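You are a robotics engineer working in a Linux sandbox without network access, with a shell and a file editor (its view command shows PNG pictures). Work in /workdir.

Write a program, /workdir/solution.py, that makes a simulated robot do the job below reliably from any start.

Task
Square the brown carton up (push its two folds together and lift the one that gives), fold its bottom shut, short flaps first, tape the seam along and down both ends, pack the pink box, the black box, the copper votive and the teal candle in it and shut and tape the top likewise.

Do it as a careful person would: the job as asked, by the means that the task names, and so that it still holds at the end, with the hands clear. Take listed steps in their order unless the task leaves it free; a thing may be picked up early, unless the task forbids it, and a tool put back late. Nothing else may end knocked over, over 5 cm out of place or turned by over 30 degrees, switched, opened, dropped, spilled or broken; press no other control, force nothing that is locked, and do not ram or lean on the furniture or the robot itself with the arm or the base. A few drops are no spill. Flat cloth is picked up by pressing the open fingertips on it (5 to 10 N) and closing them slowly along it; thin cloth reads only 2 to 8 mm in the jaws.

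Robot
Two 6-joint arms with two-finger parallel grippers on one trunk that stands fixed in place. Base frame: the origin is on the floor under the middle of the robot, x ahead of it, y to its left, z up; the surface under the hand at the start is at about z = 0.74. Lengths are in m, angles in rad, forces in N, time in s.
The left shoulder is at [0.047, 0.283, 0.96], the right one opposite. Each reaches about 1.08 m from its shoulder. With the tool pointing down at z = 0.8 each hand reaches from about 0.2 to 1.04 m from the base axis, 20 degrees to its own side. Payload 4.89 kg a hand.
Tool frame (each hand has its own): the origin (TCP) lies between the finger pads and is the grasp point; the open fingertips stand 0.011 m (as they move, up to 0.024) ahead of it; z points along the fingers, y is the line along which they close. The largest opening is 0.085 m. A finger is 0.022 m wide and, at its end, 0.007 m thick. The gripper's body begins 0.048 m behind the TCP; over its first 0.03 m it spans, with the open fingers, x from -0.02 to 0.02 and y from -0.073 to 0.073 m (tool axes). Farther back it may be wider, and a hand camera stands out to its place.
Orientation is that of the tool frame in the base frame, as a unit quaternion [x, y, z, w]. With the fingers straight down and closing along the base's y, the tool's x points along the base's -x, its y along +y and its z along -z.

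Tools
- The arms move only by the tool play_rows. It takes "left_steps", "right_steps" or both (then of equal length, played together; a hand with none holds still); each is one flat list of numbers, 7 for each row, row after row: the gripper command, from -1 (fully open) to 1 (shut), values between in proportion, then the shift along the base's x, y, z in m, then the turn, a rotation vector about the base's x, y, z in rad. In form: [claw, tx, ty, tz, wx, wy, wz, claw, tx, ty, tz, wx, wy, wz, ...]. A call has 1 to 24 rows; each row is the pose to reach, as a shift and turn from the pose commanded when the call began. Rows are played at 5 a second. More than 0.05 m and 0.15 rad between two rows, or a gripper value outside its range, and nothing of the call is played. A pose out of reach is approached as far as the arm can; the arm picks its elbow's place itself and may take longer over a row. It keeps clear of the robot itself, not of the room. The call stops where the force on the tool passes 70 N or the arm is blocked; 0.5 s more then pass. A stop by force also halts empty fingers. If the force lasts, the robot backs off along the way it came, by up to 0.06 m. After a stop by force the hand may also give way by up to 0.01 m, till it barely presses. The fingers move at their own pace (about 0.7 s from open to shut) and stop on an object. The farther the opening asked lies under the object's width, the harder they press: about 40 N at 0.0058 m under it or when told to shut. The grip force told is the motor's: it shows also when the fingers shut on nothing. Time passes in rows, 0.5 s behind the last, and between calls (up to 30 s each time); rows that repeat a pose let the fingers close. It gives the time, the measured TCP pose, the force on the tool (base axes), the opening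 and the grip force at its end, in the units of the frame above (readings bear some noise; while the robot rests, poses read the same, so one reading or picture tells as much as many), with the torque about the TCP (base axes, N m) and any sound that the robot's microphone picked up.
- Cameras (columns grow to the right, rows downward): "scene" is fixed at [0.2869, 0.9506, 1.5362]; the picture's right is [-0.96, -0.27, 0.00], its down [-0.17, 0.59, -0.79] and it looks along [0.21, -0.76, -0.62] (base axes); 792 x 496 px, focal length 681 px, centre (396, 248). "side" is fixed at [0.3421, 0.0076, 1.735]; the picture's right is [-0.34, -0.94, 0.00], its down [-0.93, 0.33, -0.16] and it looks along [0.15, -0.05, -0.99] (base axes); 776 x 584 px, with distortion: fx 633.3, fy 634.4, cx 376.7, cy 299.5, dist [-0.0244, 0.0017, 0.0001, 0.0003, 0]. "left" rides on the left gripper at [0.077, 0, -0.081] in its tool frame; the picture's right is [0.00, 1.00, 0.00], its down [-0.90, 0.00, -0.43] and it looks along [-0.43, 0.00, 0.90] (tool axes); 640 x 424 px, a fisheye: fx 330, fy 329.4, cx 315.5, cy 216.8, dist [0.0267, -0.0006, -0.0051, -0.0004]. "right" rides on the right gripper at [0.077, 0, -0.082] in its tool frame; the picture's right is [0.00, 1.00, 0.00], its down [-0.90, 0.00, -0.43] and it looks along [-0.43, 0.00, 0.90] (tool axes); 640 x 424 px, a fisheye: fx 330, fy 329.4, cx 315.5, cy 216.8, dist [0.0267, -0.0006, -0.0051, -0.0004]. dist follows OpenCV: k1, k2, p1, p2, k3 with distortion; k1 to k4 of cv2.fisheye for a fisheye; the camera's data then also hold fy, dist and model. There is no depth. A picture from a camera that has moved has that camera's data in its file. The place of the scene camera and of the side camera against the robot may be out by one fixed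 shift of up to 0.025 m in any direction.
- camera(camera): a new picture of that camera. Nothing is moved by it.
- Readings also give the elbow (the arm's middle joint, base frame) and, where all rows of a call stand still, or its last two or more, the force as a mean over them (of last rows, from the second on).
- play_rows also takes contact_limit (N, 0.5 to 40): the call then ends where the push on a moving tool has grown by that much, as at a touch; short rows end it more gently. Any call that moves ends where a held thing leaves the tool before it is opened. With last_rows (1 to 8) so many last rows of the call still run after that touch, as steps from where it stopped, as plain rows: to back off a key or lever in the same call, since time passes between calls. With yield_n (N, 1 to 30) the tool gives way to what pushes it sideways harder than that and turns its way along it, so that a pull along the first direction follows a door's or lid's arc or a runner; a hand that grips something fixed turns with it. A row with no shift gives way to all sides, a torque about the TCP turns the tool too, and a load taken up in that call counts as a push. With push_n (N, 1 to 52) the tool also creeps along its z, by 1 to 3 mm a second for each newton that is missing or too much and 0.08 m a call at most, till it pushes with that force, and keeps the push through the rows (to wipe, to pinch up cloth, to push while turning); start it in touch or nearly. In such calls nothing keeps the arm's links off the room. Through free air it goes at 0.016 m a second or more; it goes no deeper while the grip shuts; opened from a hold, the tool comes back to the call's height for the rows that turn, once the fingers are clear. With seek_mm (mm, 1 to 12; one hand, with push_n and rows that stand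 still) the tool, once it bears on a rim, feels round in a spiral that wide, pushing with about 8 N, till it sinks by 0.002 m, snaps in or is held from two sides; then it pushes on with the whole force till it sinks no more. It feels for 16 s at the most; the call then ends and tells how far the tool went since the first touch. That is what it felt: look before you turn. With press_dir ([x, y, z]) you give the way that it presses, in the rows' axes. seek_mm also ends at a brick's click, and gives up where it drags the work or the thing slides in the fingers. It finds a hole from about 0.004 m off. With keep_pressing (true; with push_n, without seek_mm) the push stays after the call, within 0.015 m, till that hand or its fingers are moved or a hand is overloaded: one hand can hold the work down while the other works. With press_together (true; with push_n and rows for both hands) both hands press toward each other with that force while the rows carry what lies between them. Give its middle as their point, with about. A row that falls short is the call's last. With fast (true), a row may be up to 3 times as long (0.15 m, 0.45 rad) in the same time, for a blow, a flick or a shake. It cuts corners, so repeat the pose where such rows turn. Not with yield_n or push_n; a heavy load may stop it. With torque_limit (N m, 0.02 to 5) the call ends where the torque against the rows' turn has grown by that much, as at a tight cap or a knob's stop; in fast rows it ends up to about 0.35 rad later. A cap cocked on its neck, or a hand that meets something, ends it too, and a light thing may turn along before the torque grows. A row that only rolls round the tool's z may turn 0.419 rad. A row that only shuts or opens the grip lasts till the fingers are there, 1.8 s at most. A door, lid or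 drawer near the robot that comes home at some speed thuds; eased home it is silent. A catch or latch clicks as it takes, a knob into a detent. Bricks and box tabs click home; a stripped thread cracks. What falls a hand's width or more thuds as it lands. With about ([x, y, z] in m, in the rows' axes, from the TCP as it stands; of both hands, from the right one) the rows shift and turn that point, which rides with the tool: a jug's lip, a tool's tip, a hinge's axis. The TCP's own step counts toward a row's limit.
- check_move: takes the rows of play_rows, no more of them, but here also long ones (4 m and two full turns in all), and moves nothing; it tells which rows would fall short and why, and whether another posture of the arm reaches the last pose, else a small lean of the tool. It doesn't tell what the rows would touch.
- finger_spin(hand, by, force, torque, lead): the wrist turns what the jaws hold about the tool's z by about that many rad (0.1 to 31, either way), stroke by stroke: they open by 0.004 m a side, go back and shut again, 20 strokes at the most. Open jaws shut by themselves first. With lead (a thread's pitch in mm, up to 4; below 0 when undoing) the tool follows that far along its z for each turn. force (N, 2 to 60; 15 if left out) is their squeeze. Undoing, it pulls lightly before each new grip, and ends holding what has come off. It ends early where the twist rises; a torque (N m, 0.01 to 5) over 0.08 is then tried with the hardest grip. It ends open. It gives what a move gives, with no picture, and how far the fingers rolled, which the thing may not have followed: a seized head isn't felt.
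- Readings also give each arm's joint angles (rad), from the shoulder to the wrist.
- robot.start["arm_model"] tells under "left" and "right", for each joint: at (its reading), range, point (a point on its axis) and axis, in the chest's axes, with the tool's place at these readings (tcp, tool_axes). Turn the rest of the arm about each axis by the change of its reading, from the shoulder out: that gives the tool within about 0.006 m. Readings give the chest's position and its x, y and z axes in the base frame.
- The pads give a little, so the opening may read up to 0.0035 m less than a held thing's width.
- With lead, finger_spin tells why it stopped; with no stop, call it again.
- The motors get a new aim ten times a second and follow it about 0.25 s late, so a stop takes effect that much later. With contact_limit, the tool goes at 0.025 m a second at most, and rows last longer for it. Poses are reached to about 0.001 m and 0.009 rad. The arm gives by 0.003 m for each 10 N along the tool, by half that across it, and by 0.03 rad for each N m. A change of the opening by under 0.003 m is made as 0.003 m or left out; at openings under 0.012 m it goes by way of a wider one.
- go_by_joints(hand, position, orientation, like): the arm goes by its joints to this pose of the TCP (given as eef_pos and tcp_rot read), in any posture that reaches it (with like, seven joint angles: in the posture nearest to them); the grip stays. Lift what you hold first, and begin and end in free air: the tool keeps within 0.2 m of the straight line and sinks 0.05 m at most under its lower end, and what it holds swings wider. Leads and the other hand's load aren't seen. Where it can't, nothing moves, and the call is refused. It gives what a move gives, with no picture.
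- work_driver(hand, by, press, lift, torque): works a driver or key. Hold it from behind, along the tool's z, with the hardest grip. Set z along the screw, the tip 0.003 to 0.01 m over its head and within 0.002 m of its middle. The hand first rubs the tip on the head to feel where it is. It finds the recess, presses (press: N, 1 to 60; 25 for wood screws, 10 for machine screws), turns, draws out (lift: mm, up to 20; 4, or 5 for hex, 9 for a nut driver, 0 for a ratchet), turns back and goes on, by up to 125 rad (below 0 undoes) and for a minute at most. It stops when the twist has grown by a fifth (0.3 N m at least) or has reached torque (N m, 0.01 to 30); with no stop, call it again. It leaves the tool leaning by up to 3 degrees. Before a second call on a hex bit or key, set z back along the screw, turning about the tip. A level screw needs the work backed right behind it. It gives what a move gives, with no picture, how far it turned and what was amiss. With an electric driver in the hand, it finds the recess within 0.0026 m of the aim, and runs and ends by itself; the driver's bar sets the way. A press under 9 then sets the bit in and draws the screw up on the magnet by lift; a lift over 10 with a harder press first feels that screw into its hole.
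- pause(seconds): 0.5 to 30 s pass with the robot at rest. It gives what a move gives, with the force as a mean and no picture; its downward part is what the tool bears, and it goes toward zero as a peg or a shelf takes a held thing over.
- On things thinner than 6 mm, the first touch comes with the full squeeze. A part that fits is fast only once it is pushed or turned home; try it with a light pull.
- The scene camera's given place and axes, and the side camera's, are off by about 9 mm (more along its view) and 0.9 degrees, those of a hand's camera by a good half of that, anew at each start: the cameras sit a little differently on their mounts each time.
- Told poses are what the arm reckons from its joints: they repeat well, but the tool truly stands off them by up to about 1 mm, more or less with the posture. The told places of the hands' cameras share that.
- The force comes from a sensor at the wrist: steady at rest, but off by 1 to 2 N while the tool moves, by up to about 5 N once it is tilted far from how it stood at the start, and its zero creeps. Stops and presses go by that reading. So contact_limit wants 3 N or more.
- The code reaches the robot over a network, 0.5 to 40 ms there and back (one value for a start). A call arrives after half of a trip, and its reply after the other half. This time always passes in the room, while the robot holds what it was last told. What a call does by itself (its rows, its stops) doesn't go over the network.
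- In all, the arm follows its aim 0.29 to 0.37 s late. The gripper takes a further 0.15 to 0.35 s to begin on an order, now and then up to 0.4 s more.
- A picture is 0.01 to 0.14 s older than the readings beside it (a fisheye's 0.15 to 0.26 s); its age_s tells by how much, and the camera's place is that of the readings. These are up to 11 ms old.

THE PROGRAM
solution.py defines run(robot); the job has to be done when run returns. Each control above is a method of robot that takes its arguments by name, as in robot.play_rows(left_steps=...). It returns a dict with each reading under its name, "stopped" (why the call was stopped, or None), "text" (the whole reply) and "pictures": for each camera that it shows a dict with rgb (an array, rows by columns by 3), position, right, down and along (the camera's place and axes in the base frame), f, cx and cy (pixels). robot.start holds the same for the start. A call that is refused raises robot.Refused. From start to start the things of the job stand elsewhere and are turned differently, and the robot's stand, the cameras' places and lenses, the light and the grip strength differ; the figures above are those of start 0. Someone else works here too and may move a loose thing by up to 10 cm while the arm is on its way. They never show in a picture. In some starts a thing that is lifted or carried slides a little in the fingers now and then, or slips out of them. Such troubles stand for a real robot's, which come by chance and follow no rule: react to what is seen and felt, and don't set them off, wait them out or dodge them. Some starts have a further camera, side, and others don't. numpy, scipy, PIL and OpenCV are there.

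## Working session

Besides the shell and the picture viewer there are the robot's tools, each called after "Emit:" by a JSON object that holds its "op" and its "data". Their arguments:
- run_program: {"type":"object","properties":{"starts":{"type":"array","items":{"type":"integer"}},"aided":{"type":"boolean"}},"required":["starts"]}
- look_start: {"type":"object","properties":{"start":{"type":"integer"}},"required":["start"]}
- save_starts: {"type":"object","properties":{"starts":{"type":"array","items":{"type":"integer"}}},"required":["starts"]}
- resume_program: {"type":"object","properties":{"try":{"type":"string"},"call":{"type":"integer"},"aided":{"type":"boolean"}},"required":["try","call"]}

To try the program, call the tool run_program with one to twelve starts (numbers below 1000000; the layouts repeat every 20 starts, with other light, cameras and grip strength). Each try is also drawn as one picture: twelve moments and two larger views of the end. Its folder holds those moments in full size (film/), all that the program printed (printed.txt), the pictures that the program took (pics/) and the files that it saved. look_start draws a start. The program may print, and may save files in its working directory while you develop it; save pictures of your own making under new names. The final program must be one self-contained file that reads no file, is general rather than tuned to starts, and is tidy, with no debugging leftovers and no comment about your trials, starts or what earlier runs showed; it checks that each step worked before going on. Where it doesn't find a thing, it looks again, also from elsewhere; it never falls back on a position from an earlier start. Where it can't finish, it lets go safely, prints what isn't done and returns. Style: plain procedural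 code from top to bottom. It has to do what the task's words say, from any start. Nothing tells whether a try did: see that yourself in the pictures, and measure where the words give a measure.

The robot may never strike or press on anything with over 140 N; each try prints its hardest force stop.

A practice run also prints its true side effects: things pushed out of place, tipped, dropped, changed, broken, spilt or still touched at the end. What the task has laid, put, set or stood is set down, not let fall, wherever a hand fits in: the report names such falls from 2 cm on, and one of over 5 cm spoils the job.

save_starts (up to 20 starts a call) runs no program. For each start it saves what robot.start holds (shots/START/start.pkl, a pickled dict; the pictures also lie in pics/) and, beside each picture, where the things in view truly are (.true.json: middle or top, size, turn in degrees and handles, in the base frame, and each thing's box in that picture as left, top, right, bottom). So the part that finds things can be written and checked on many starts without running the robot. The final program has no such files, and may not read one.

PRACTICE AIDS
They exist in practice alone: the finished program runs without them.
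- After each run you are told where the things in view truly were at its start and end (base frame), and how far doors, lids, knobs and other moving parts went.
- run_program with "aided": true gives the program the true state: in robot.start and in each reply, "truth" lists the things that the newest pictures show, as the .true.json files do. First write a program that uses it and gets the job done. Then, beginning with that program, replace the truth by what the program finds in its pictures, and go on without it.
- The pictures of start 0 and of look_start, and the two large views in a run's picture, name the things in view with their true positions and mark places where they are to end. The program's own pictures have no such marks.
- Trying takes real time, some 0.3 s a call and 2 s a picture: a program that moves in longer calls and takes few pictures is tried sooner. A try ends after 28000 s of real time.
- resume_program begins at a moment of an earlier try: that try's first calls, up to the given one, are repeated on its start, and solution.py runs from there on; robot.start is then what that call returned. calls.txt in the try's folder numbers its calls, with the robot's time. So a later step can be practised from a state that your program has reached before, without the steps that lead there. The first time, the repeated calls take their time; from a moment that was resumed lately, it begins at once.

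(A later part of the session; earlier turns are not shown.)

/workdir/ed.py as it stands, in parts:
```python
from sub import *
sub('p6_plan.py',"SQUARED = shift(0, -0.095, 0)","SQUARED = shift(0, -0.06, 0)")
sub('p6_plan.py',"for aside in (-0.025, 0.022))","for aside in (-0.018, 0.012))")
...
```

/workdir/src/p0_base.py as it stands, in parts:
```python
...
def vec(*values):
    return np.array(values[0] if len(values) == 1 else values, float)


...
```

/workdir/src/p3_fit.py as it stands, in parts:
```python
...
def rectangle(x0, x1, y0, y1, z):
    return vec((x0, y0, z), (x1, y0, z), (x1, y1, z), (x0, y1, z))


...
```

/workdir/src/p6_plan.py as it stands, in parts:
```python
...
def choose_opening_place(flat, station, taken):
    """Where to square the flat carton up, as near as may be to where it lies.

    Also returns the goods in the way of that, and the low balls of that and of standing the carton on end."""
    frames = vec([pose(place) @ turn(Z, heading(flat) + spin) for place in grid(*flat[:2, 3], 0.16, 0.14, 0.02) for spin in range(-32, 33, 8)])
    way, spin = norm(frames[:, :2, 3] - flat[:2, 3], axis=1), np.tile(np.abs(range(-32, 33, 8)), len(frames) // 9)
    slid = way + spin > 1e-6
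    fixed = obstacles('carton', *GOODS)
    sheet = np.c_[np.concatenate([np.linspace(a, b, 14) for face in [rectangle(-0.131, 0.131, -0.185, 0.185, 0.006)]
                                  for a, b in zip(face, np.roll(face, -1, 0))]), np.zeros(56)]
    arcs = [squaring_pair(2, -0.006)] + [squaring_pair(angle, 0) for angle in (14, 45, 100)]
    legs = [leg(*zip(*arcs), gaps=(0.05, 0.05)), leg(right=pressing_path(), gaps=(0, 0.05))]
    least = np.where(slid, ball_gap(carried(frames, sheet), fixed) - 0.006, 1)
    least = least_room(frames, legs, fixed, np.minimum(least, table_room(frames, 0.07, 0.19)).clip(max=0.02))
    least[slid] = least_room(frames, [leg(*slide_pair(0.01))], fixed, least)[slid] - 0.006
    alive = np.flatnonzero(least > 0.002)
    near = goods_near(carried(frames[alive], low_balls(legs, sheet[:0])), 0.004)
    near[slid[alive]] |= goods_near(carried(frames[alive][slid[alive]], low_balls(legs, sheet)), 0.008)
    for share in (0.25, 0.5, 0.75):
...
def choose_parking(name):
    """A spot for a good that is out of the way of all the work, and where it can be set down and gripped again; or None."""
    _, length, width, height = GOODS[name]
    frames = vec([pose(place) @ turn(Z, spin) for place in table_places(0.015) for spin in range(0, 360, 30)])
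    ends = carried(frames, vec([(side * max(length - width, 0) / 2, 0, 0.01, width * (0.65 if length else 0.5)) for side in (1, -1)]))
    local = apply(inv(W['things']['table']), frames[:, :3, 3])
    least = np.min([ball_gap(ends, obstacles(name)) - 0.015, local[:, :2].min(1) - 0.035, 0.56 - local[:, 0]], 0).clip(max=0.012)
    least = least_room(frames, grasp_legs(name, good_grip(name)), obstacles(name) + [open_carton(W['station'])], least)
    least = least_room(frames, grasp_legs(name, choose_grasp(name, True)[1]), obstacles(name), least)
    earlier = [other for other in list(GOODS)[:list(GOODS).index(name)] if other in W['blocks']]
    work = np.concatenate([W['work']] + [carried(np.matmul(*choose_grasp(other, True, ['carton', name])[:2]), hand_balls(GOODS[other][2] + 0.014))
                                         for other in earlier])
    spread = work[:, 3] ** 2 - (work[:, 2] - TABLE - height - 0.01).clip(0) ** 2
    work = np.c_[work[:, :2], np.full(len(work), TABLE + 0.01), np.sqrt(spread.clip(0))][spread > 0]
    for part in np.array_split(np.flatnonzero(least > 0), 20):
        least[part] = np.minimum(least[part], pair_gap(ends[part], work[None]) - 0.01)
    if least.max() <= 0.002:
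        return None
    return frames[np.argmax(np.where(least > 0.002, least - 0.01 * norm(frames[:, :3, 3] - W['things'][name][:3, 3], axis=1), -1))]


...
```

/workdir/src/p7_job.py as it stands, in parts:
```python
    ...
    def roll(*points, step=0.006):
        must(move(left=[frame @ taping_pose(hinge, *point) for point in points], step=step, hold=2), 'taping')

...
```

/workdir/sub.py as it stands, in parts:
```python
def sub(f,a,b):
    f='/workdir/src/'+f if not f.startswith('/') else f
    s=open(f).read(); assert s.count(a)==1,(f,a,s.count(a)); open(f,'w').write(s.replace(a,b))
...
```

```bash
cd /workdir && sed -n 291,560p src/p7_job.py; cat src/p9_run.py; cat mk
```

```text
    short, left, right = short_flaps_path(hinge, splay), left_flap_path(hinge, splay), right_flap_path(hinge, splay)
    straddle = [frame @ T for T in straddle_path(hinge)]
    travel(*[frame @ T for T in short[0]], left_gap=0, right_gap=0)
    must(move(*both(frame, short[1:2]), step=0.025), 'going to the short flaps')
    must(move(*both(frame, short[2:]), step=0.01, hold=2), 'folding the short flaps')
    must(move(right=[frame @ short[i][1] for i in (-3, -5)], step=0.02), 'leaving the near flap')
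    W['grip']['right'] = WIDE
    must(move(right=[up(0.02) @ W['aim']['right'], up(0.02) @ straddle[0], straddle[0]], step=0.02, hold=2), 'opening over the near flap')
    must(move(right=straddle[1:], step=0.01, hold=2), 'holding the short flaps')
    must(move(left=nudged('left', 0.04 * frame[:3, 0] + 0.07 * Z)), 'leaving the far flap')
    travel(left=frame @ left[0])
    must(move(left=frame @ left[1], step=0.025, hold=2), 'going to the left flap')
    tare = force('left')
    must(move(left=[frame @ T for T in left[2:] + [up(-0.006) @ left[-1]]], step=0.01, hold=2), 'folding the left flap')
    must(move(right=nudged('right', 0.11 * Z), step=0.03, hold=2), 'leaving the short flaps')
    bear('left', -Z, 20, tare)
    travel(right=frame @ right[0], right_gap=0.06)
    must(move(right=frame @ right[1], step=0.025, hold=2), 'going to the right flap')
    W['tare'] = force('right')
    must(move(right=[frame @ T for T in right[2:] + [up(-0.006) @ right[-1]]], step=0.01, hold=2), 'folding the right flap')
    must(move(left=nudged('left', 0.05 * frame[:3, 1] + 0.08 * Z), step=0.03, hold=2), 'leaving the left flap')
    state = 'bottom shut' if hinge == BOTTOM_UP else 'top shut'
    place_carton(state, frame)
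    if not see_carton(state, hands=['left']):
        raise Stuck('the flaps are not shut')


def holds_gun():
    return gripping('left') and 0.015 < opening('left') < 0.035


def drag_gun():
    """Press on the gun where it lies too near something to be gripped, and draw it away."""
    hand, way = choose_drag()
    trace('drag', hand, way)
    travel(left=up(0.06) @ hand, left_gap=0)
    must(move(left=up(0.015) @ hand, hold=2), 'going to the tape gun')
    tare = force('left')
    move(left=up(-0.008) @ hand, contact_limit=6)
    bear('left', -Z, 12, tare)
    move(left=nudged('left', way), step=0.008, hold=1)
    must(move(left=nudged('left', 0.06 * Z)), 'leaving the tape gun')
    place_thing('gun', shift(way) @ W['things']['gun'])
    find_again('gun')


def fetch_gun():
    """Lift the gun. Its handle rises first in a loose grip, so that the head hangs lower than it is to be for taping."""
    for _ in range(8):
        slant = gun_slant(W['things']['gun'])
        trace('gun slant', slant, gun_room(W['things']['gun'][None], slant))
        if gun_room(W['things']['gun'][None], slant)[0] <= 0:
            drag_gun()
            continue
        travel(left=up(0.05) @ W['things']['gun'] @ gun_grip(slant) @ up(-0.06), left_gap=0.06)
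        if not still_there('gun'):
            continue
        hand = W['things']['gun'] @ gun_grip(slant)
        move(left=hand @ up(-0.045), hold=1)
        if not move(left=hand, contact_limit=7):
            grip(left=0.0195)
            W['load']['left'] = gun_load(GUN_LEAN, GUN_SAG)
            if holds_gun():
                move(left=up(0.2 * sin(GUN_LEAN + 5 - slant)) @ hand, step=0.01, hold=2)
                grip(left=0)
            if holds_gun() and not move(left=up(0.17) @ hand, step=0.02, hold=1) and holds_gun():
                del W['blocks']['gun']
                return
            del W['load']['left']
        grip(left=0.06)
        withdraw('left')
    raise Stuck('the tape gun could not be picked up')


def return_gun():
    """Lay the gun down where it was taken from; if it has slipped, find it and see to that."""
    home = W['things']['gun']
    for _ in range(3):
        hand = home @ gun_grip(gun_slant(home))
        W['load']['left'] = gun_load(GUN_LEAN, GUN_SAG)
        if holds_gun() and bring('left', up(0.17) @ hand, 'gun'):
            slide = gun_slide()
            trace('slide', slide)
            nearer = home @ shift(-max(slide - 0.016, 0), 0, 0)
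            hand = nearer @ gun_grip(gun_slant(nearer))
            move(left=[up(0.17) @ hand, up(0.025) @ hand], step=0.015, hold=2)
        laid = holds_gun()
        if laid:
            move(left=up(-0.002) @ hand, contact_limit=8)
        del W['load']['left']
        grip(left=0.06)
        withdraw('left')
        if laid:
            return place_thing('gun', home)
        find_again('gun', W['lost'] @ inv(gun_grip(GUN_LEAN)))
        if same_place(W['things']['gun'], home, 3):
            return
        fetch_gun()
    raise Stuck('the tape gun could not be put back')


def true_gun(hinge):
    """Push the gun's head against the carton's left wall, which turns it in the fingers to a known lean."""
    frame = W['things']['carton']
    travel(left=frame @ truing_pose(hinge, 0.07))
    must(move(left=frame @ truing_pose(hinge, 0), step=0.01, hold=2), 'truing the tape gun')
    must(move(left=frame @ up(0.06) @ truing_pose(hinge, 0.025), step=0.025), 'leaving the wall')
    W['load']['left'] = gun_load(GUN_LEAN)


def hold_beside_seam(hinge):
    """The right hand gives the seam free and holds the carton down beside it."""
    frame = W['things']['carton']
    W['grip']['right'] = 0.066
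    lifted = nudged('right', 0.04 * Z)
    must(move(right=[lifted, shift(-0.11 * frame[:3, 1]) @ lifted]), 'leaving the seam')
    W['grip']['right'] = 0
    must(move(right=up(0.03) @ frame @ side_hold(hinge), hold=2), 'going to the side')
    note(W['reply'], ['right'])
    W['tare'] = force('right')
    must(move(right=up(-0.003) @ frame @ side_hold(hinge), step=0.008, hold=2), 'holding the carton')


def lay_tape(hinge):
    """Roll the tape up the near end, along the seam and down the far end, and cut it.

    Returns whether the tape was heard to run on each of the three, and to part only at the blade."""
    frame = W['things']['carton']
    ahead = frame[:3, 0]

    def roll(*points, step=0.006):
        must(move(left=[frame @ taping_pose(hinge, *point) for point in points], step=step, hold=2), 'taping')

    def ran(rips):
        whole = heard('rip') >= rips and not heard('snap') and holds_gun()
        trace('tape heard', heard('rip'), heard('snap'), whole)
        W['heard'] = []
        return whole

    def press_on_wall(x, z, pitch, way):
        roll((x, z, pitch), step=0.012)
        tare = force('left')
        x += way * bear('left', way * ahead, 2.6, tare, 0.024, 800)
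        for twist in (2, 3.5, 5.5, 8, 11):
            roll((x, z, pitch, way * twist))
            if way * (tare - force('left')) @ ahead > 6:
                break
        trace('wall', x, twist, way * (tare - force('left')) @ ahead)
        return x, way * twist

    travel(left=frame @ taping_pose(hinge, -0.145, 0.01, 15))
    near, twist = press_on_wall(-0.133, -0.047 if hinge == BOTTOM_UP else -0.044, 15, 1)
    roll((near, -0.028, 15, twist))
    W['heard'] = []
    roll((near, 0.004, 15, twist), (near, 0.012, 14, 1), (near + 0.003, 0.02, 10), (near + 0.011, 0.027, 4), (near + 0.023, 0.027, 0))
    if not ran(1):
        return False
    tare = force('left')
    roll((near + 0.023, 0.019, 0))
    top = 0.019 - bear('left', -Z, 8, tare, 0.016)
    beyond = near + 0.238 + top
    for x, pitch, sink in ((-0.07, -3, 0), (-0.04, -5, 0), (0.02, -5, 0), (0.06, -20, 0.001), (0.075, -35, 0.0025), (0.09, -50, 0.0025)):
        top -= sink
        roll((x, top, pitch), step=0.008)
        if x == -0.04 and W['grip']['right'] > 0:
            if not ran(1):
                return False
            hold_beside_seam(hinge)
        if (tare - force('left')) @ ahead > 5:
            return False
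        top -= bear('left', -Z, 8, tare, 0.004, 2500 + 28 * pitch)
    roll((beyond, top, -50))
    if not ran(3):
        return False
    far, twist = press_on_wall(beyond, top - 0.01, -50, -1)
    whole = ran(0)
    roll((far, top - 0.064, -50, twist))
    trace('near, top, beyond, far', near, top, beyond, far)
    whole = whole and heard('rip') > 0
    W['heard'] = []
    for depth, pitch in ((0.064, -42), (0.06, -38), (0.054, -34), (0.046, -29)):
        roll((far, top - depth, pitch, twist))
        if heard('snap'):
            break
    roll((far, top - depth, pitch))
    return whole and heard('snap') > 0


def clear_gun():
    """Take the gun's head off the carton, whichever face it is on."""
    frame = W['things']['carton']
    x = apply(inv(frame) @ W['aim']['left'] @ inv(gun_grip(GUN_LEAN)), ROLLER)[0]
    out = frame[:3, 0] * np.sign(x) * (abs(x) > 0.1)
    must(move(left=[nudged('left', 0.03 * out + 0.01 * Z), nudged('left', 0.045 * out + 0.085 * Z)], step=0.015), 'leaving the tape')


def tape_seam(hinge):
    state = 'bottom shut' if hinge == BOTTOM_UP else 'top shut'
    for _ in range(4):
        fetch_gun()
        bear('right', -Z, 12 if W['grip']['right'] > 0 else 18, W['tare'])
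        try:
            true_gun(hinge)
            whole = gun_slide() < 0.022 and lay_tape(hinge)
        except Stuck:
            if holds_gun():
                raise
            whole = False
        clear_gun()
        if whole:
            withdraw('right')
        return_gun()
        if whole and see_carton(state, state.replace('shut', 'sprung')) == state:
            return
        if whole or not see_carton(state, hands=['left']):
            break
    raise Stuck('the tape does not hold')


# ---------------------------------------------------------------- packing

def splay_flaps():
    frame = W['things']['carton']
    for out in (X, Y):
        path = splay_path(out)
        travel(*[frame @ T for T in path[0]], left_gap=0, right_gap=0)
        must(move(*both(frame, path[1:2]), step=0.02), 'going between the flaps')
        must(move(*both(frame, path[2:]), step=0.01, hold=2), 'bending the flaps out')
        must(move(*both(frame, path[4:1:-2] + path[:1]), step=0.02), 'leaving the flaps')
    place_carton('splayed', frame)
    if not see_carton('splayed'):
        raise Stuck('the open carton is not to be found')


def pack(name):
    for _ in range(6):
        if not pick_up(name):
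            if not set_aside(name) and not set_aside(nearest_good(name)):
                break
            continue
        result = put_down(W['things']['carton'] @ packed_pose(name), 0.21)
        if result == 'blocked' and see_carton('splayed', hands=['left']):
            result = put_down(W['things']['carton'] @ packed_pose(name), 0.21)
        if result == 'down':
            del W['blocks'][name]
            return
        if result == 'blocked':
            break
        find_again(name, W['lost'])
    raise Stuck('the %s could not be packed' % name)


def pack_goods():
    W['work'] = W['work at the station']
    for name in GOODS:
        pack(name)
    if not see_carton('splayed'):
        raise Stuck('the packed carton is not to be found')



# ---------------------------------------------------------------- the job

STEPS = [('find the things', survey),
         ('square the carton up', square_up),
         ('stand it on end', stand_on_end),
         ('fold its bottom shut', lambda: fold_flaps(BOTTOM_UP)),
         ('tape its bottom', lambda: tape_seam(BOTTOM_UP)),
         ('turn it upright', turn_over),
         ('spread its top flaps', splay_flaps),
         ('pack the goods', pack_goods),
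         ('fold its top shut', lambda: fold_flaps(UPRIGHT)),
         ('tape its top', lambda: tape_seam(UPRIGHT))]


def let_go():
    """Put down what is held, as far as that can be done, and take the hands off the work."""
    chores = []
    if 'left' in W['load'] and holds_gun():
        chores += [clear_gun, return_gun]
    if 'right' in W['load'] and gripping('right'):
        chores.append(put_down)
    chores += [lambda: move(right=nudged('right', 0.08 * Z), contact_limit=15), lambda: move(left=nudged('left', 0.08 * Z), contact_limit=15)]
    for chore in chores:
        try:
            chore()
        except (Stuck, W['robot'].Refused) as why:
            print('While letting go:', why)


def run(robot):
    start_up(robot)
    for i, (_, step) in enumerate(STEPS):
        try:
            step()
        except (Stuck, robot.Refused) as why:
            let_go()
            print('Stopped: %s. Not done: %s.' % (why, '; '.join(what for what, _ in STEPS[i:])))
            return
    print('The carton is set up, packed and taped.')
#!/usr/bin/env python3
"""mk LAST [RUNDIR FIRST] | mk final"""
import sys,pickle,glob,subprocess,base64,zlib,re
a=sys.argv[1:]
s=''.join(open(f).read() for f in sorted(glob.glob('/workdir/src/p[0-9]*.py')))
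if a[0]=='final':
    s=re.sub(r'\n *trace\(.*','',s).rstrip()+'\n'
else:
    state,first=None,0
    if len(a)>1:
        d=glob.glob('/workdir/runs/%s*'%a[1])[0]; first=int(a[2]); Wd=pickle.load(open(d+'/state.pkl','rb'))[first]
        c=[l.split() for l in open(d+'/calls.txt')]; c=[x for x in c if float(x[1])<=Wd['reply']['time']+.051 and x[3]!='camera'][-1]
        print('resume',d.split('/')[-1],'call',c); state=base64.b64encode(zlib.compress(pickle.dumps(Wd)))
    s+='\nSTATE, FIRST, LAST, SPY = %r, %d, %d, [%s]\n'%(state,first,int(a[0])+1,__import__('os').environ.get('SPY',''))+open('/workdir/src/x_dev.py').read()+(open('/workdir/'+__import__('os').environ['EXP']).read() if 'EXP' in __import__('os').environ else '')
open('/workdir/solution.py','w').write(s); compile(s,'solution.py','exec'); subprocess.run('date')
```

```bash
cd /workdir && cat src/x_dev.py; echo ------; cat e_w2.py; echo ------; cat rect5.py; echo -----; ./lg 061_start211 7 7 | head -80
```

```text
import pickle, copy, traceback, time as _time
DEV = dict(log=open('log.txt', 'w'), pics=[], states={}, truth={})
np.set_printoptions(suppress=True, precision=3, linewidth=200)


def trace(*a):
    def f(x):
        if np.shape(x) == (4, 4):
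            return '(%.3f %.3f %.3f | %.1f)' % (*x[:3, 3], heading(x))
        return np.round(x * 1.0, 3) if isinstance(x, (float, np.ndarray, np.floating)) else x
    print('%6.1f' % W['reply']['time'], *[f(x) for x in a], file=DEV['log'], flush=True)


def snapshot(name):
    DEV['states'][name] = copy.deepcopy({k: v for k, v in W.items() if k != 'robot'})
    pickle.dump(DEV['states'], open('state.pkl', 'wb'))


class Proxy:
    def __init__(self, robot):
        self.r, self.start, self.Refused = robot, robot.start, robot.Refused

    def __getattr__(self, name):
        def call(**k):
            r = getattr(self.r, name)(**k)
            if name == 'camera':
                p = r['pictures'][k['camera']]
                t = r.get('truth') or []
                t = {x['name']: x for x in (t['things'] if isinstance(t, dict) else t)}
                DEV['truth'].update(t)
                DEV['pics'].append(dict({a: b for a, b in p.items() if a != 'rgb'}, hand=k['camera'], at=dict(W['at']), truth=t, t=W['reply']['time'],
                                        reply=W['reply'], askew=W['askew'], things=dict(W['things']), blocks=dict(W['blocks'])))
                pickle.dump(DEV['pics'], open('views.pkl', 'wb'))
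                c = t.get('brown carton')
                g = t.get('red tape gun')
                if g and 'left' in W['load'] and len(W['load']) == 1:
                    G = inv(W['at']['left'] @ inv(gun_grip(GUN_LEAN)))
                    m = apply(G, g['centre']) - 0.029 * Z
                    d = m + 0.029 * Z - apply(G, g['handles'][0])
                    trace('gun off', (m * 1000).round(), 'twist %.1f lean %.1f' % (np.degrees(np.arctan2(d[2], d[0])), np.degrees(np.arctan2(d[1], d[0])) - 10.8), W['reply']['left_ft_torque'])
                if c:
                    trace('  pic', len(DEV['pics']) - 1, k['camera'], 'TRUE', c['centre'], c.get('yaw'), c.get('tilt'),
                          ' '.join('%s=%d' % (''.join(w[0] for w in n.split()[2:]), x['now']) for n, x in sorted(t.items()) if 'now' in x and 'carton' in n))
                else:
                    trace('  pic', len(DEV['pics']) - 1, k['camera'])
            else:
                extra = ' | '.join(l for l in r['text'].split('\n') if not l.startswith(('left_', 'right_', 'time', 'chest', 'left joints', 'right joints')))
                print('%6.1f' % r['time'], '   .', *['%s%s F%s o%.0f' % (h[0], np.round(vec(r[h + '_eef_pos']) * 1000).astype(int).tolist(), r[h + '_contact_force'], r[h + '_opening'] * 1000) + ('g%.0f' % r[h + '_finger_force'] if r[h + '_finger_force'] > 2 and r[h + '_opening'] > .001 else '')
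                                                 for h in HANDS], extra[:230], file=DEV['log'], flush=True)
                if DEV.get('spy'):
                    note(r)
                    self.camera(camera='scene')
            return r
        return call


def run(robot):
    if not STATE:
        start_up(Proxy(robot))
    else:
        W['robot'] = Proxy(robot)
        W.update(pickle.loads(__import__('zlib').decompress(__import__('base64').b64decode(STATE))))
    for i, (what, step) in list(enumerate(STEPS))[FIRST:LAST]:
        snapshot(i)
        DEV['spy'] = i in SPY
        trace('=====', i, what)
        try:
            step()
        except (Exception, SystemExit) as why:
            print('FAILED', i, what, repr(why)[:200], 't=%.0f' % W['reply']['time'])
            trace(traceback.format_exc())
            W['robot'].camera(camera='scene')
            isinstance(why, SystemExit) or let_go()
            break
    else:
        snapshot(i + 1)
        print('done', i, 't=%.0f' % W['reply']['time'])
    W['robot'].camera(camera='scene')
------


def walls(hinge, ends=(-1, 1), hand='right'):
    F = W['things']['carton']
    for e in ends:
        best = None
        for back, aside, high in itertools.product((0.1, 0.13, 0.07), (0, -0.05, 0.05, -0.1, 0.1), (0.08, 0.12, 0.16, 0.2)):
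            eye, tg = apply(F, (e * (LONG + back), aside, hinge + high)), apply(F, (e * LONG, 0, hinge - 0.03))
            for turn_ in (0, 60, -60):
                T = viewpoint(hand, eye, tg, turn(Z, turn_)[:3, :3] @ unit((tg - eye) * (1, 1, 0)))
                q = {h: solve_joints(h, T if h == hand else W['aim'][h]) for h in HANDS}
                fr = room(q, obstacles(), dict.fromkeys(HANDS, WIDE), only=hand)
                c = (high + 0.03) / back + 5 * abs(aside) + abs(turn_) / 200
                if fr > 0.025 and (best is None or c < best[0]):
                    best = c, T
        if best:
            travel(**{hand: best[1]}, **{hand + '_gap': WIDE})
            trace('WALL', e, hinge, len(DEV['pics']))
            look(hand)


def checked(hinge):
    tape_seam(hinge)
    travel(left=AWAY)
    W['robot'].camera(camera='scene')
    walls(hinge)


STEPS[4] = ('tape its bottom', lambda: checked(BOTTOM_UP))
STEPS[9] = ('tape its top', lambda: checked(UPRIGHT))
_lay = lay_tape


def lay_tape(hinge):
    look('left')
    r = _lay(hinge)
    look('left')
    return r
------
"""rect5.py RUN... : for each taping of a run, the top view and both walls, small"""
exec(open('/workdir/dev.py').read())
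import re
rows=[]
for d in sys.argv[1:]:
  for D in sorted(glob.glob('runs/'+d+'*')):
    d=D.split('/')[-1]
    S=pickle.load(open(D+'/state.pkl','rb')); P=pickle.load(open(D+'/views.pkl','rb'))
    Wl=[l.split() for l in open(D+'/log.txt') if ' WALL ' in l]
    row=[]
    for H in ('0.182','0.105'):
        ws=[w for w in Wl if w[3]==H]
        if not ws:
            row.append(np.zeros((110,410,3),np.uint8)); continue
        H=float(H); i0=int(ws[0][4]); T=P[i0]['things']['carton']; part=[]
        def rect(i,pts):
            v=run_views(d,[i])[0]; uv=project(v,apply(T,pts))
            return np.clip(cv2.remap(v['raw'],uv.astype(np.float32),None,cv2.INTER_CUBIC)*1.2,0,255).astype(np.uint8)
        for side in (-1,0,1):
            if side==0:
                x,y=np.meshgrid(np.linspace(-.125,.125,250),np.linspace(.055,-.055,110))
                part.append(rect(i0-1,np.stack([x,y,np.full_like(x,H+.002)],-1))); continue
            w=[w for w in ws if int(w[2])==side]
            if not w: part.append(np.zeros((110,80,3),np.uint8)); continue
            y,z=np.meshgrid(np.linspace(.04,-.04,80),np.linspace(H+.005,H-.105,110))
            im=rect(int(w[0][4]),np.stack([np.full_like(y,side*(LONG+.0018)),y,z],-1)); im[65,:8]=255; im[:,-1]=0; im[:,0]=0
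            part.append(im)
        row.append(np.hstack(part))
    im=np.ascontiguousarray(np.hstack(row)); cv2.putText(im,d[4:],(84,12),0,.4,(0,0,255),1); rows.append(im)
from PIL import Image
cols=2 if len(rows)>3 else 1
while len(rows)%cols: rows.append(0*rows[0])
Image.fromarray(np.vstack([np.hstack(rows[i:i+cols]) for i in range(0,len(rows),cols)])).save('v/a.png')
-----
 500.7 ===== 7 pack the goods
 500.7 grasp pink box (0.630 0.130 0.740 | -90.0) [0.001 0. 0.039] 0.021
 505.5 l[485,440,1233] F0,0,0 o0 r[628,74,1060] F1,1,0 o62
 508.6 l[500,550,1220] F0,0,0 o0 r[630,128,870] F0,1,0 o62
508.6 pic 37 right [0.443,0.07,0.792] 0.0 90 bbf=90 btf=-21 fbf=90 ftf=-18 lbf=89 rbf=89 rtf=-19
 508.6 pink box [ 0.651 0.138 107.064] 0.812 0.918
 513.4 r[547,-15,992] F0,1,0 o62
513.4 pic 38 right [0.443,0.07,0.792] 0.0 90 bbf=90 btf=-21 fbf=90 ftf=-18 ltf=-21 lw=87 rbf=89 rtf=-19
 518.9 r[674,56,959] F1,1,0 o62
518.9 pic 39 right [0.443,0.07,0.792] 0.0 90 bbf=90 btf=-21 fbf=90 ftf=-18 ltf=-21 rbf=89 rtf=-19
 518.9 pink box [ 0.651 0.139 108.459] 0.555 0.662
 518.9 grasp pink box (0.651 0.139 0.740 | -71.5) [0.001 0. 0.039] 0.018
 521.5 r[652,138,870] F1,1,1 o62
521.5 pic 40 right [0.443,0.07,0.792] 0.0 90 bbf=90 btf=-21 fbf=90 ftf=-18 lbf=89 rbf=89 rtf=-19
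 521.5 pink box [ 0.651 0.139 107.505] 0.874 0.974
 522.7 r[652,138,835] F1,1,0 o62
 525.6 r[652,138,779] F1,1,0 o62
 527.5 r[652,138,779] F1,1,0 o48g6
 529.6 r[651,138,899] F1,1,-1 o48g6
 531.1 r[651,138,996] F0,1,-1 o48g5
 536.1 r[483,16,997] F1,1,-1 o48g6
 545.5 r[484,16,786] F0,1,-1 o48g8 @ 6 (right hand): TOUCH
 545.5 set down @ 6 (right hand): TOUCH
 547.4 r[484,16,786] F0,1,0 o56
 550.3 r[484,13,997] F1,1,-1 o56
 550.3 grasp black box (0.570 0.250 0.740 | -90.0) [0.002 0. 0.031] 0.035
 554.2 r[570,248,861] F0,1,1 o59
554.2 pic 41 right [0.443,0.07,0.792] 0.0 90 bbf=90 fbf=90 ftf=-18 lbf=89 lw=87 rbf=89 rtf=-19
 554.2 black box [ 0.61 0.257 107.741] 0.565 0.8
 557.3 r[547,209,971] F1,1,0 o59
557.3 pic 42 right [0.443,0.07,0.792] 0.0 90 btf=-21 fbf=90 ftf=-18 lbf=89 ltf=-21 lw=87 rbf=89 rtf=-19
 560.3 r[614,177,959] F0,1,0 o59
560.3 pic 43 right [0.443,0.07,0.792] 0.0 90 bbf=90 btf=-21 fbf=90 ftf=-18 ltf=-21 rbf=89 rtf=-19
 560.3 black box [ 0.612 0.256 107.636] 0.686 0.935
 560.3 grasp black box (0.612 0.256 0.740 | -72.4) [0.002 0. 0.031] 0.032
 562.4 r[612,254,860] F1,1,0 o59
562.4 pic 44 right [0.443,0.07,0.792] 0.0 90 bbf=90 fbf=90 ftf=-18 lbf=89 lw=87 rbf=89 rtf=-19
 562.4 black box [ 0.612 0.258 108.117] 0.526 0.833
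 563.6 r[612,256,826] F1,1,0 o59
 566.5 r[612,256,771] F0,1,0 o59
 568.4 r[612,256,771] F0,1,0 o45g7
 570.6 r[612,256,891] F0,1,-1 o42 heard: thud | @ 7 (right hand): the held thing left the tool
 572.5 r[612,256,891] F0,1,-1 o59
 573.4 
 573.4 grasp black box (0.612 0.258 0.740 | -71.9) [0.002 0. 0.031] 0.032
 574.7 r[612,256,861] F1,1,0 o59
574.7 pic 45 right
 574.7 black box [ 0.612 0.258 109.682] 0.543 0.758
 576.0 r[612,256,825] F0,1,0 o59
 578.9 r[612,256,770] F1,1,0 o59
 580.8 r[612,256,770] F1,1,1 o45g6
 582.9 r[612,256,890] F1,1,-2 o45g6
 584.4 r[612,256,988] F1,0,-1 o45g7
 589.2 r[546,96,1053] F0,1,-1 o45g7
 593.1 r[411,-42,988] F1,1,0 o45g7
 602.5 r[412,-41,777] F1,1,0 o44g7 @ 6 (right hand): TOUCH
 602.5 set down @ 6 (right hand): TOUCH
 604.4 r[411,-41,777] F1,1,0 o53
 607.3 r[411,-38,989] F1,1,0 o53
 607.3 grasp copper votive (0.707 -0.117 0.740 | -165.0) [0.004 0. 0.057] 0.017
 612.4 r[704,-119,887] F0,1,1 o64
612.4 pic 46 right [0.443,0.07,0.792] 0.0 90 bbf=90 btf=-21 fbf=90 ftf=-18 rbf=89 rtf=-19
 612.4 copper votive [ 0.708 -0.117 0.916] 0.858 0.892
 613.6 r[704,-118,852] F0,1,1 o64
 616.5 r[704,-118,797] F0,1,1 o64
 618.8 r[704,-118,797] F0,1,1 o49g19
 620.9 r[704,-117,917] F0,1,-1 o49g20
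 622.4 r[704,-118,1014] F0,1,-1 o49g19
 627.2 r[485,-56,1014] F1,1,0 o49g20
 636.6 r[485,-56,804] F1,0,1 o49g18 @ 6 (right hand): TOUCH
 636.6 set down @ 6 (right hand): TOUCH
 638.5 r[485,-56,804] F1,1,0 o59
 641.5 r[486,-49,1014] F1,1,0 o59
 641.5 grasp teal candle (0.645 -0.005 0.740 | -45.0) [0.004 0. 0.063] 0.015
 646.5 r[567,-16,1114] F0,1,0 o62
 651.0 r[648,-8,893] F1,1,0 o62
651.0 pic 47 right [0.443,0.07,0.792] 0.0 90 bbf=90 btf=-21 fbf=90 ftf=-18 lbf=89 rbf=89 rtf=-19
 651.0 teal candle [ 0.645 -0.006 -2.456] 0.794 0.855
 652.2 r[648,-8,858] F1,1,0 o62
 655.2 r[648,-8,803] F1,1,0 o62
```

```bash
cd /workdir && ls runs/ | tail -12; ls runs/061_start211* runs/061_start211*/film; tail -30 runs/061_start211*/printed.txt | cut -c1-400
```

```text
059_start144
060_start139
061_start200
061_start203
061_start205
061_start207
061_start208
061_start209
061_start211
061_start213
061_start216
061_start218
runs/061_start211:
calls.txt
film
film.png
log.txt
pics
printed.txt
solution.py
state.pkl
views.pkl

runs/061_start211/film:
00_0s.png
01_50s.png
02_97s.png
03_125s.png
04_181s.png
05_233s.png
06_326s.png
07_400s.png
08_557s.png
09_693s.png
10_873s.png
11_884s.png
done 9 t=884
```

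View /workdir/runs/061_start211/film.png

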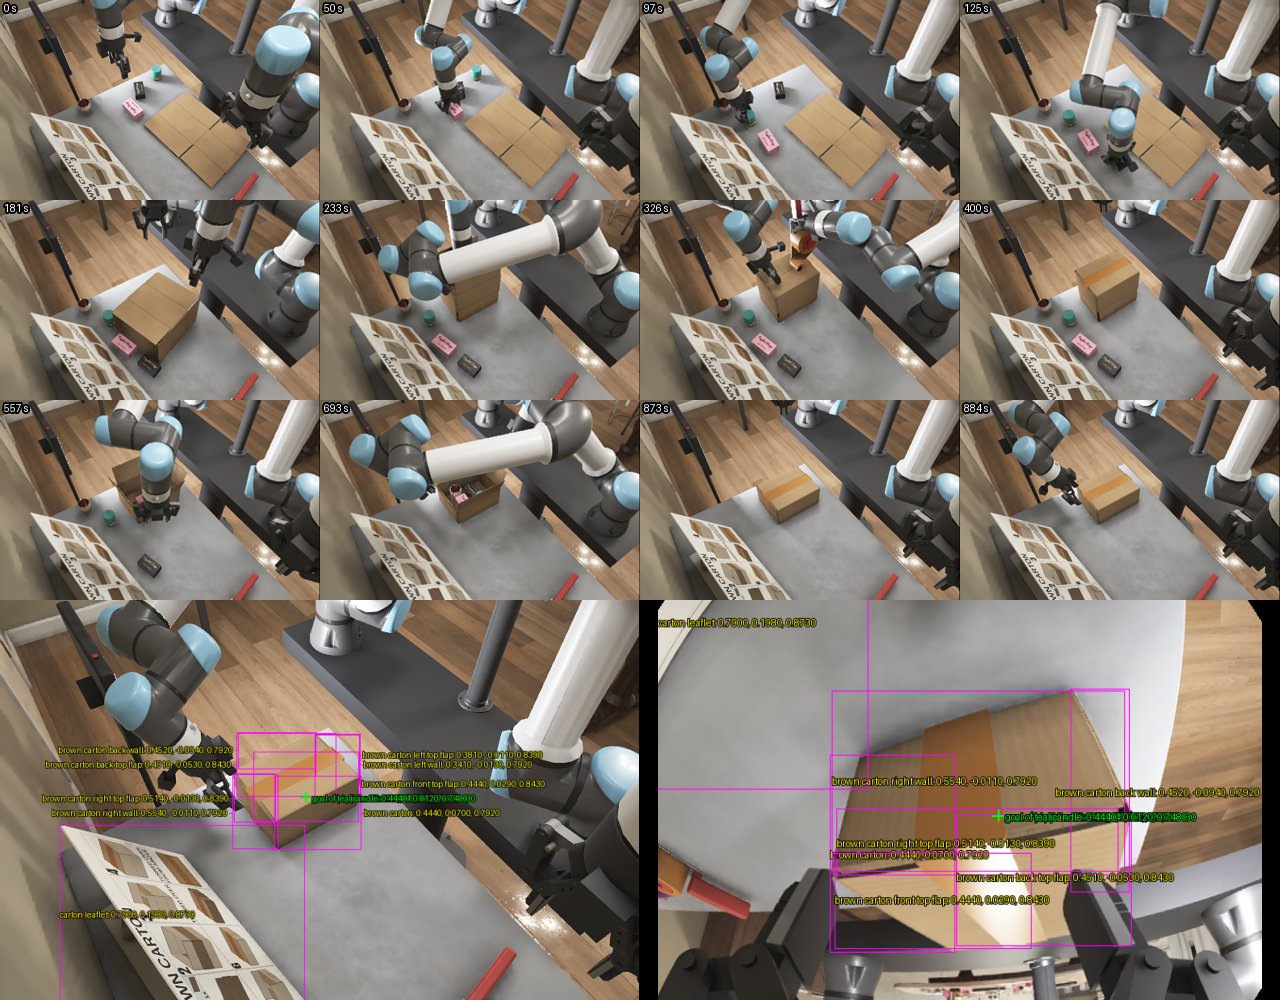

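```bash
cd /workdir && cat mv.py; python3 mv.py 061_start211 'pink black' | cut -c1-200 | head -60; ./lg 061_start211 1 2 -q | cut -c1-170 | head -70
```

```text
import pickle,sys,glob,numpy as np
for d in sorted(glob.glob('runs/'+sys.argv[1]+'*')):
    P=pickle.load(open(d+'/views.pkl','rb')); last={}; o=[]
    for p in P:
        for n in sys.argv[2:]:
            if n in p['truth']:
                c=np.array(p['truth'][n]['centre'])
                if n in last and np.linalg.norm(c-last[n][0])>0.002: o.append('%s %.0f-%.0fs %s'%(n[:8],last[n][1],p['t'],((c-last[n][0])*1000).round()))
                last[n]=c,p['t']
    if o: print(d[5:],' | '.join(o))
 16.4 ===== 1 square the carton up
 16.4 station (0.440 -0.020 0.740 | 0.0) 45 place (0.473 0.183 0.740 | 18.0) ['pink box','teal candle','black box']
 16.4 parking pink box (0.630 0.130 0.740 | 90.0)
 16.4 grasp pink box (0.538 0.002 0.740 | -82.9) [0.001 0. 0.039] 0.035
43.7 pic 8 right [0.36,0.323,0.742] -80.0 0 lw=2
 43.7 pink box [ 0.538 0.004 97.524] 0.768 0.97
 64.3 l[500,550,1220] F-1,1,0 o85 r[630,132,778] F0,0,0 o48g6 @ 3 (right hand): TOUCH
 64.3 set down @ 3 (right hand): TOUCH
 68.3 parking teal candle (0.645 -0.005 0.740 | -30.0)
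 68.3 grasp teal candle (0.339 -0.115 0.740 | -150.0) [0.004 0. 0.063] 0.047
75.8 pic 9 right [0.36,0.323,0.742] -80.0 0
 75.8 teal candle [ 0.337 -0.116 3.2 ] 0.904 0.655
 94.7 r[648,-7,808] F0,0,-1 o47g17 @ 3 (right hand): TOUCH
 94.7 set down @ 3 (right hand): TOUCH
 98.7 parking black box (0.570 0.250 0.740 | 90.0)
 98.7 grasp black box (0.457 -0.079 0.740 | -111.8) [0.002 0. 0.031] 0.035
 103.7 black box [ 0.456 -0.081 66.38 ] 0.569 0.802
 124.7 r[570,252,771] F0,0,1 o45g8 @ 3 (right hand): TOUCH
 124.7 set down @ 3 (right hand): TOUCH
132.6 pic 11 left [0.36,0.323,0.742] -80.0 0 lw=2
 132.6 flat [0.375 0.244 9.779] 0.725 0.801
147.3 pic 13 left [0.447,0.261,0.742] -72.0 0 lw=2
 147.3 flat [ 0.472 0.185 17.44 ] 0.749 0.789
 161.3 l[435,300,825] F0,1,1 o50 r[524,22,922] F0,0,4 o50 @ 4 (left hand): the held thing left the tool
 171.5 l[422,342,906] F-1,1,0 o50 r[500,96,899] F0,1,1 o50 @ 4 (right hand): the held thing left the tool
181.1 pic 15 left [0.49,0.128,0.742] -72.0 0 lw=88
 181.1 lying [ 0.491 0.127 17.312 1.046 2.118 -0.585 2.111 2.875] 0.543 0.788
 181.1 lying [ 0.49 0.128 17.354 0.712 2.596 -0.258 2.387 3.472] 0.48 0.816
 181.1 lying [ 0.471 0.184 14.839 36.94 8.038 20.521 -8.354 10.283] 0.35 0.446
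 181.1 ===== 2 stand it on end
212.6 pic 17 left [0.439,0.062,0.871] 180.0 90 lw=90
 212.6 sleeve [ 0.439 -0.019 -0.28 -0.008 -11.994 1.341 -0.275 1.962] 0.527 0.753
 212.6 lying [ 0.459 -0.063 -0.087 12.009 -3.325 -0.41 -1.801 -13.423] 0.219 0.63
 212.6 lying [ 0.457 -0.082 -0.513 23.857 -2.923 -12.079 0.048 15.41 ] 0.276 0.475
 212.6 lying [ 0.58 -0.148 -32.943 38.985 9.184 10.249 -33.985 0. ] 0.222 0.316
```

```bash
cd /workdir && sed -i 's/part.append(rect(i0-1,/part.append(rect(i0-2,/' rect5.py && python3 rect5.py 061 && cat t2.py par sub.py
```

```text
exec(open('dev.py').read())
for s in map(int,sys.argv[1:]):
    truth_world(s); t=time.time(); o=str(s)
    try:
        P,moves=plan_work(); S=W['station']; k=[np.allclose(x[0],S) and x[1]==W['spread'] for x in stations()].index(True)
        fixed=obstacles('carton',*GOODS)
        r=min(least_room(S[None],l,b)[0] for l,b in((taping_legs(UPRIGHT)+taping_legs(BOTTOM_UP),obstacles('carton','gun',*GOODS)),(closing_legs(UPRIGHT,25)+closing_legs(BOTTOM_UP,0)+packing_legs()+tumble_legs(W['spread']),fixed)))
        o+=' st#%d %s %.0f | slide %s'%(k,xy(S),r*1000,xy(inv(W['things']['flat'])@P))
        for n,F in moves: o+=' %s[%.0f]%s'%(n[:4],choose_grasp(n,True)[2]*1000,xy(F)); place_thing(n,F)
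        place_carton('lying',P@SQUARED); o+=' |2'
        for n,F in plan_clearing(True)[0]: o+=' %s[%.0f]%s'%(n[:4],choose_grasp(n,True)[2]*1000,xy(F)); place_thing(n,F)
        place_carton('splayed',S); o+=' then'
        for n in GOODS:
            o+=' %.0f'%(choose_grasp(n)[2]*1000)
            if choose_grasp(n)[2]<.002: o+='/%.0f'%(choose_grasp(n,True)[2]*1000)
            del W['blocks'][n]
    except Stuck as e: o+=' '+str(e)
    print(o,'%.1fs'%(time.time()-t))
#!/bin/bash
export OMP_NUM_THREADS=1 OPENBLAS_NUM_THREADS=1
(python3 $1 0 1 2 3 4 5 6 7 8 9 > v/o1.txt 2>&1 &  python3 $1 10 11 12 13 14 15 16 17 18 19 > v/o2.txt 2>&1; wait); cat v/o1.txt v/o2.txt
def sub(f,a,b):
    f='/workdir/src/'+f if not f.startswith('/') else f
    s=open(f).read(); assert s.count(a)==1,(f,a,s.count(a)); open(f,'w').write(s.replace(a,b))
def redef(f,first,nxt,new):
    f='/workdir/src/'+f; s=open(f).read(); a=s.index(first); b=s.index(nxt,a+1) if nxt else len(s); open(f,'w').write(s[:a]+new+s[b:])
```

View /workdir/v/a.png

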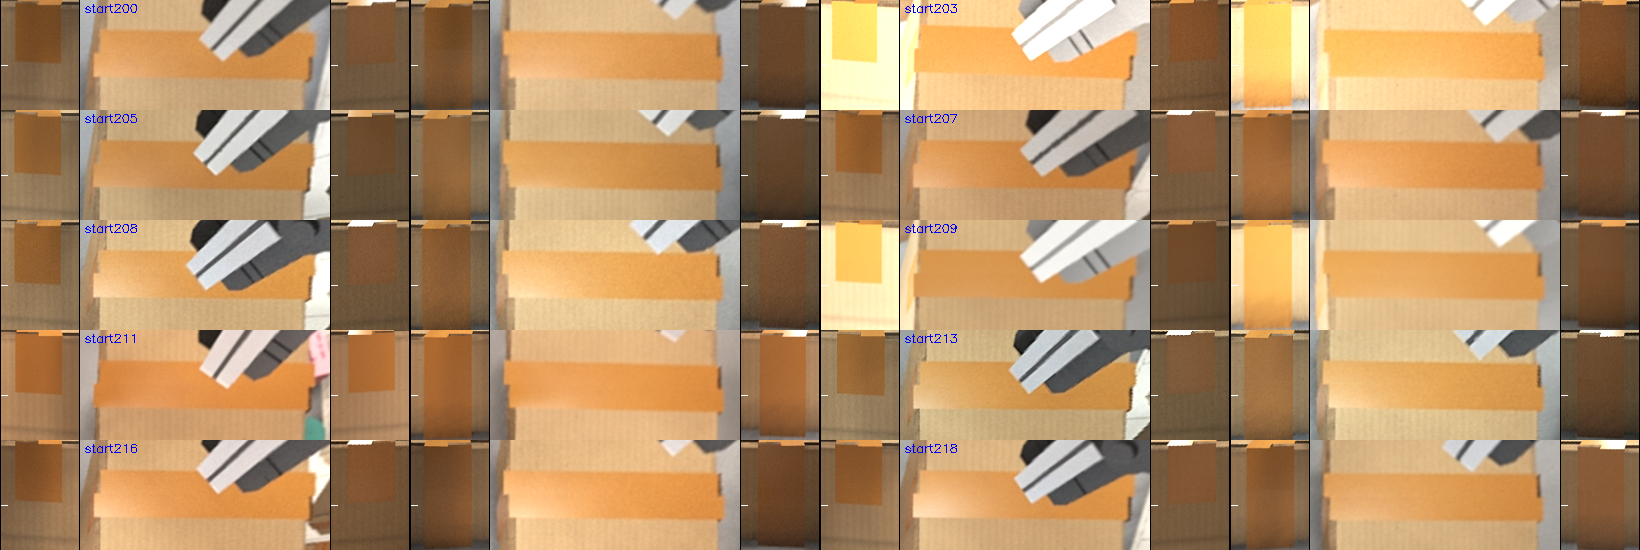

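```bash
cd /workdir && cp -r src src_061 && ./par t2.py > v/before.txt; python3 - <<'E'
from sub import *
sub('p6_plan.py','''    sheet = np.c_[np.concatenate([np.linspace(a, b, 14) for face in [rectangle(-0.131, 0.131, -0.185, 0.185, 0.006)]
                                  for a, b in zip(face, np.roll(face, -1, 0))]), np.zeros(56)]
''','''    sheet = vec([(x, y, 0.006, 0) for x in np.linspace(-0.131, 0.131, 10) for y in np.linspace(-0.185, 0.185, 14)])
''')
sub('p6_plan.py','np.sqrt(spread.clip(0))][spread > 0]','np.sqrt(spread.clip(0))][spread >= 0]')
E
./mk 9; ./par t2.py > v/after.txt; cat v/before.txt; echo; cat v/after.txt
```

```text
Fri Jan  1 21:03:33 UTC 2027
0 st#0 (0.520 0.000 8) 23 | slide (0.000 0.000 0) copp[24](0.405 -0.185 -150) |2 then 22 25 27 40 9.3s
1 st#0 (0.520 0.040 8) 23 | slide (0.000 0.000 0) teal[47](0.435 -0.155 -150) pink[42](0.540 -0.155 -60) |2 then 26 34 12 17 12.4s
2 st#0 (0.500 0.060 16) 23 | slide (0.000 0.000 -0) pink[15](0.390 -0.140 -150) blac[8](0.645 -0.095 -90) |2 then 16 19 40 19 13.3s
3 st#0 (0.540 -0.020 16) 12 | slide (-0.000 0.000 -0) blac[35](0.570 -0.200 -120) teal[34](0.720 -0.185 30) |2 copp[15](0.675 0.250 -150) then -19/5 11 29 12 29.5s
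4 st#0 (0.440 0.000 16) 11 | slide (0.000 0.000 -24) |2 then 17 33 32 16 5.4s
5 st#0 (0.500 0.020 8) 21 | slide (0.020 -0.020 8) pink[31](0.660 -0.140 -90) copp[27](0.495 -0.170 -120) blac[7](0.765 -0.110 90) |2 then 26 15 22 33 14.8s
6 st#0 (0.420 -0.020 8) 11 | slide (0.000 -0.000 -0) copp[24](0.600 -0.185 0) pink[40](0.300 0.295 0) teal[30](0.690 -0.020 0) blac[24](0.735 -0.110 90) |2 then 26 15 21 14 17.4s
7 st#0 (0.500 0.060 16) 23 | slide (0.000 0.000 0) teal[23](0.615 -0.230 30) copp[26](0.360 -0.125 180) |2 then 30 35 40 40 11.5s
8 st#0 (0.460 0.040 16) 14 | slide (0.020 -0.040 0) pink[17](0.420 -0.185 0) |2 then 16 35 13 40 6.5s
9 st#0 (0.460 -0.040 16) 14 | slide (-0.030 -0.026 -0) pink[35](0.450 -0.245 -120) blac[35](0.525 0.175 30) copp[34](0.615 0.220 120) teal[28](0.255 -0.095 150) |2 then 26 16 29 29 15.8s
10 st#0 (0.440 -0.020 0) 9 | slide (0.023 -0.039 24) teal[30](0.675 -0.125 -150) pink[14](0.765 -0.035 120) copp[38](0.285 0.370 0) |2 then 18 14 21 14 19.2s
11 st#0 (0.440 -0.020 0) 11 | slide (0.088 -0.076 8) pink[35](0.630 0.130 90) teal[47](0.645 -0.005 -30) blac[35](0.570 0.250 90) |2 then 18 35 15 15 20.7s
12 st#0 (0.500 0.020 8) 23 | slide (0.000 0.000 0) pink[21](0.720 -0.095 -30) teal[43](0.840 -0.080 120) copp[25](0.735 0.115 120) |2 then 18 18 20 15 18.1s
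13 st#0 (0.500 0.060 16) 23 | slide (0.000 0.000 24) teal[37](0.645 -0.125 0) |2 then 11 29 40 32 10.4s
14 st#0 (0.540 0.040 8) 15 | slide (0.000 -0.000 -0) blac[15](0.435 -0.170 -150) teal[28](0.450 -0.275 60) |2 then 31 17 40 40 11.1s
15 st#0 (0.480 0.040 16) 17 | slide (0.060 -0.019 8) pink[43](0.585 -0.155 -30) |2 then 39 5 15 36 8.8s
16 st#0 (0.420 -0.020 16) 10 | slide (0.040 -0.002 0) pink[21](0.315 -0.275 -30) |2 then 24 14 13 31 6.5s
17 st#0 (0.480 0.020 16) 23 | slide (0.000 0.000 -0) copp[37](0.375 -0.170 -150) pink[17](0.615 -0.170 0) |2 then 31 35 16 27 12.0s
18 st#0 (0.480 0.000 8) 23 | slide (0.000 -0.000 -0) pink[32](0.465 -0.200 -30) |2 then 23 35 30 39 6.1s
19 st#0 (0.440 0.040 16) 8 | slide (0.000 0.000 24) copp[24](0.465 -0.170 0) blac[13](0.255 -0.110 -120) teal[30](0.555 -0.155 0) |2 then 35 20 23 33 14.7s

0 st#0 (0.520 0.000 8) 23 | slide (0.000 0.000 0) copp[24](0.405 -0.185 -150) |2 then 22 25 27 40 7.3s
1 st#0 (0.520 0.040 8) 23 | slide (0.000 0.000 0) teal[47](0.435 -0.155 -150) pink[42](0.540 -0.155 -60) |2 then 26 34 12 17 10.1s
2 st#0 (0.500 0.060 16) 23 | slide (0.000 0.000 -0) pink[15](0.390 -0.140 -150) blac[8](0.645 -0.095 -90) |2 then 16 19 40 19 11.0s
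3 st#0 (0.540 -0.020 16) 12 | slide (-0.000 0.000 -0) blac[35](0.570 -0.200 -120) teal[34](0.720 -0.185 30) |2 copp[15](0.675 0.250 -150) then -19/5 11 29 12 24.1s
4 st#0 (0.440 0.000 16) 11 | slide (0.000 0.000 -24) |2 then 17 33 32 16 5.1s
5 st#0 (0.500 0.020 8) 21 | slide (0.020 -0.020 8) pink[31](0.660 -0.140 -90) copp[27](0.495 -0.170 -120) blac[7](0.765 -0.110 90) |2 then 26 15 22 33 13.2s
6 st#0 (0.420 -0.020 8) 11 | slide (0.000 -0.000 -0) copp[24](0.600 -0.185 0) pink[40](0.300 0.295 0) teal[30](0.690 -0.020 0) blac[24](0.735 -0.110 90) |2 then 26 15 21 14 16.0s
7 st#0 (0.500 0.060 16) 23 | slide (0.000 0.000 0) teal[23](0.615 -0.230 30) copp[26](0.360 -0.125 180) |2 then 30 35 40 40 11.1s
8 st#0 (0.460 0.040 16) 14 | slide (0.020 -0.040 0) pink[17](0.420 -0.185 0) |2 then 16 35 13 40 6.2s
9 st#0 (0.460 -0.040 16) 14 | slide (-0.030 -0.026 -0) pink[35](0.450 -0.245 -120) blac[35](0.525 0.175 30) copp[34](0.600 0.250 150) teal[28](0.255 -0.095 150) |2 then 26 16 40 29 15.0s
10 st#0 (0.440 -0.020 0) 9 | slide (0.023 -0.039 24) teal[30](0.675 -0.125 -150) pink[14](0.765 -0.035 120) copp[38](0.285 0.415 -30) |2 then 18 14 15 14 15.4s
11 st#0 (0.440 -0.020 0) 11 | slide (0.088 -0.076 8) pink[35](0.660 -0.020 -60) teal[47](0.795 -0.080 120) |2 blac[33](0.300 0.250 0) then 16 35 15 13 23.3s
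12 st#0 (0.500 0.020 8) 23 | slide (0.000 0.000 0) pink[21](0.720 -0.095 -30) teal[43](0.840 -0.080 120) copp[25](0.735 0.115 120) |2 then 18 18 20 15 14.0s
13 st#0 (0.500 0.060 16) 23 | slide (0.042 -0.014 16) teal[37](0.645 -0.125 0) |2 then 11 29 40 32 9.2s
14 st#0 (0.540 0.040 8) 15 | slide (0.000 -0.000 -0) blac[15](0.435 -0.170 -150) teal[28](0.450 -0.275 60) |2 then 31 17 40 40 9.2s
15 st#0 (0.480 0.040 16) 17 | slide (0.060 -0.019 8) pink[43](0.585 -0.155 -30) |2 then 39 5 15 36 7.8s
16 st#0 (0.420 -0.020 16) 10 | slide (0.040 -0.002 0) pink[21](0.315 -0.275 -30) |2 then 24 14 13 31 5.5s
17 st#0 (0.480 0.020 16) 23 | slide (0.000 0.000 -0) copp[37](0.375 -0.170 -150) pink[17](0.615 -0.170 0) |2 then 31 35 16 27 11.1s
18 st#0 (0.480 0.000 8) 23 | slide (0.000 -0.000 -0) pink[32](0.465 -0.200 -30) |2 then 23 35 30 39 5.9s
19 st#0 (0.440 0.040 16) 8 | slide (0.000 0.000 24) copp[24](0.465 -0.170 0) blac[13](0.570 -0.230 60) teal[18](0.615 -0.140 0) |2 then 35 28 23 35 14.6s
```

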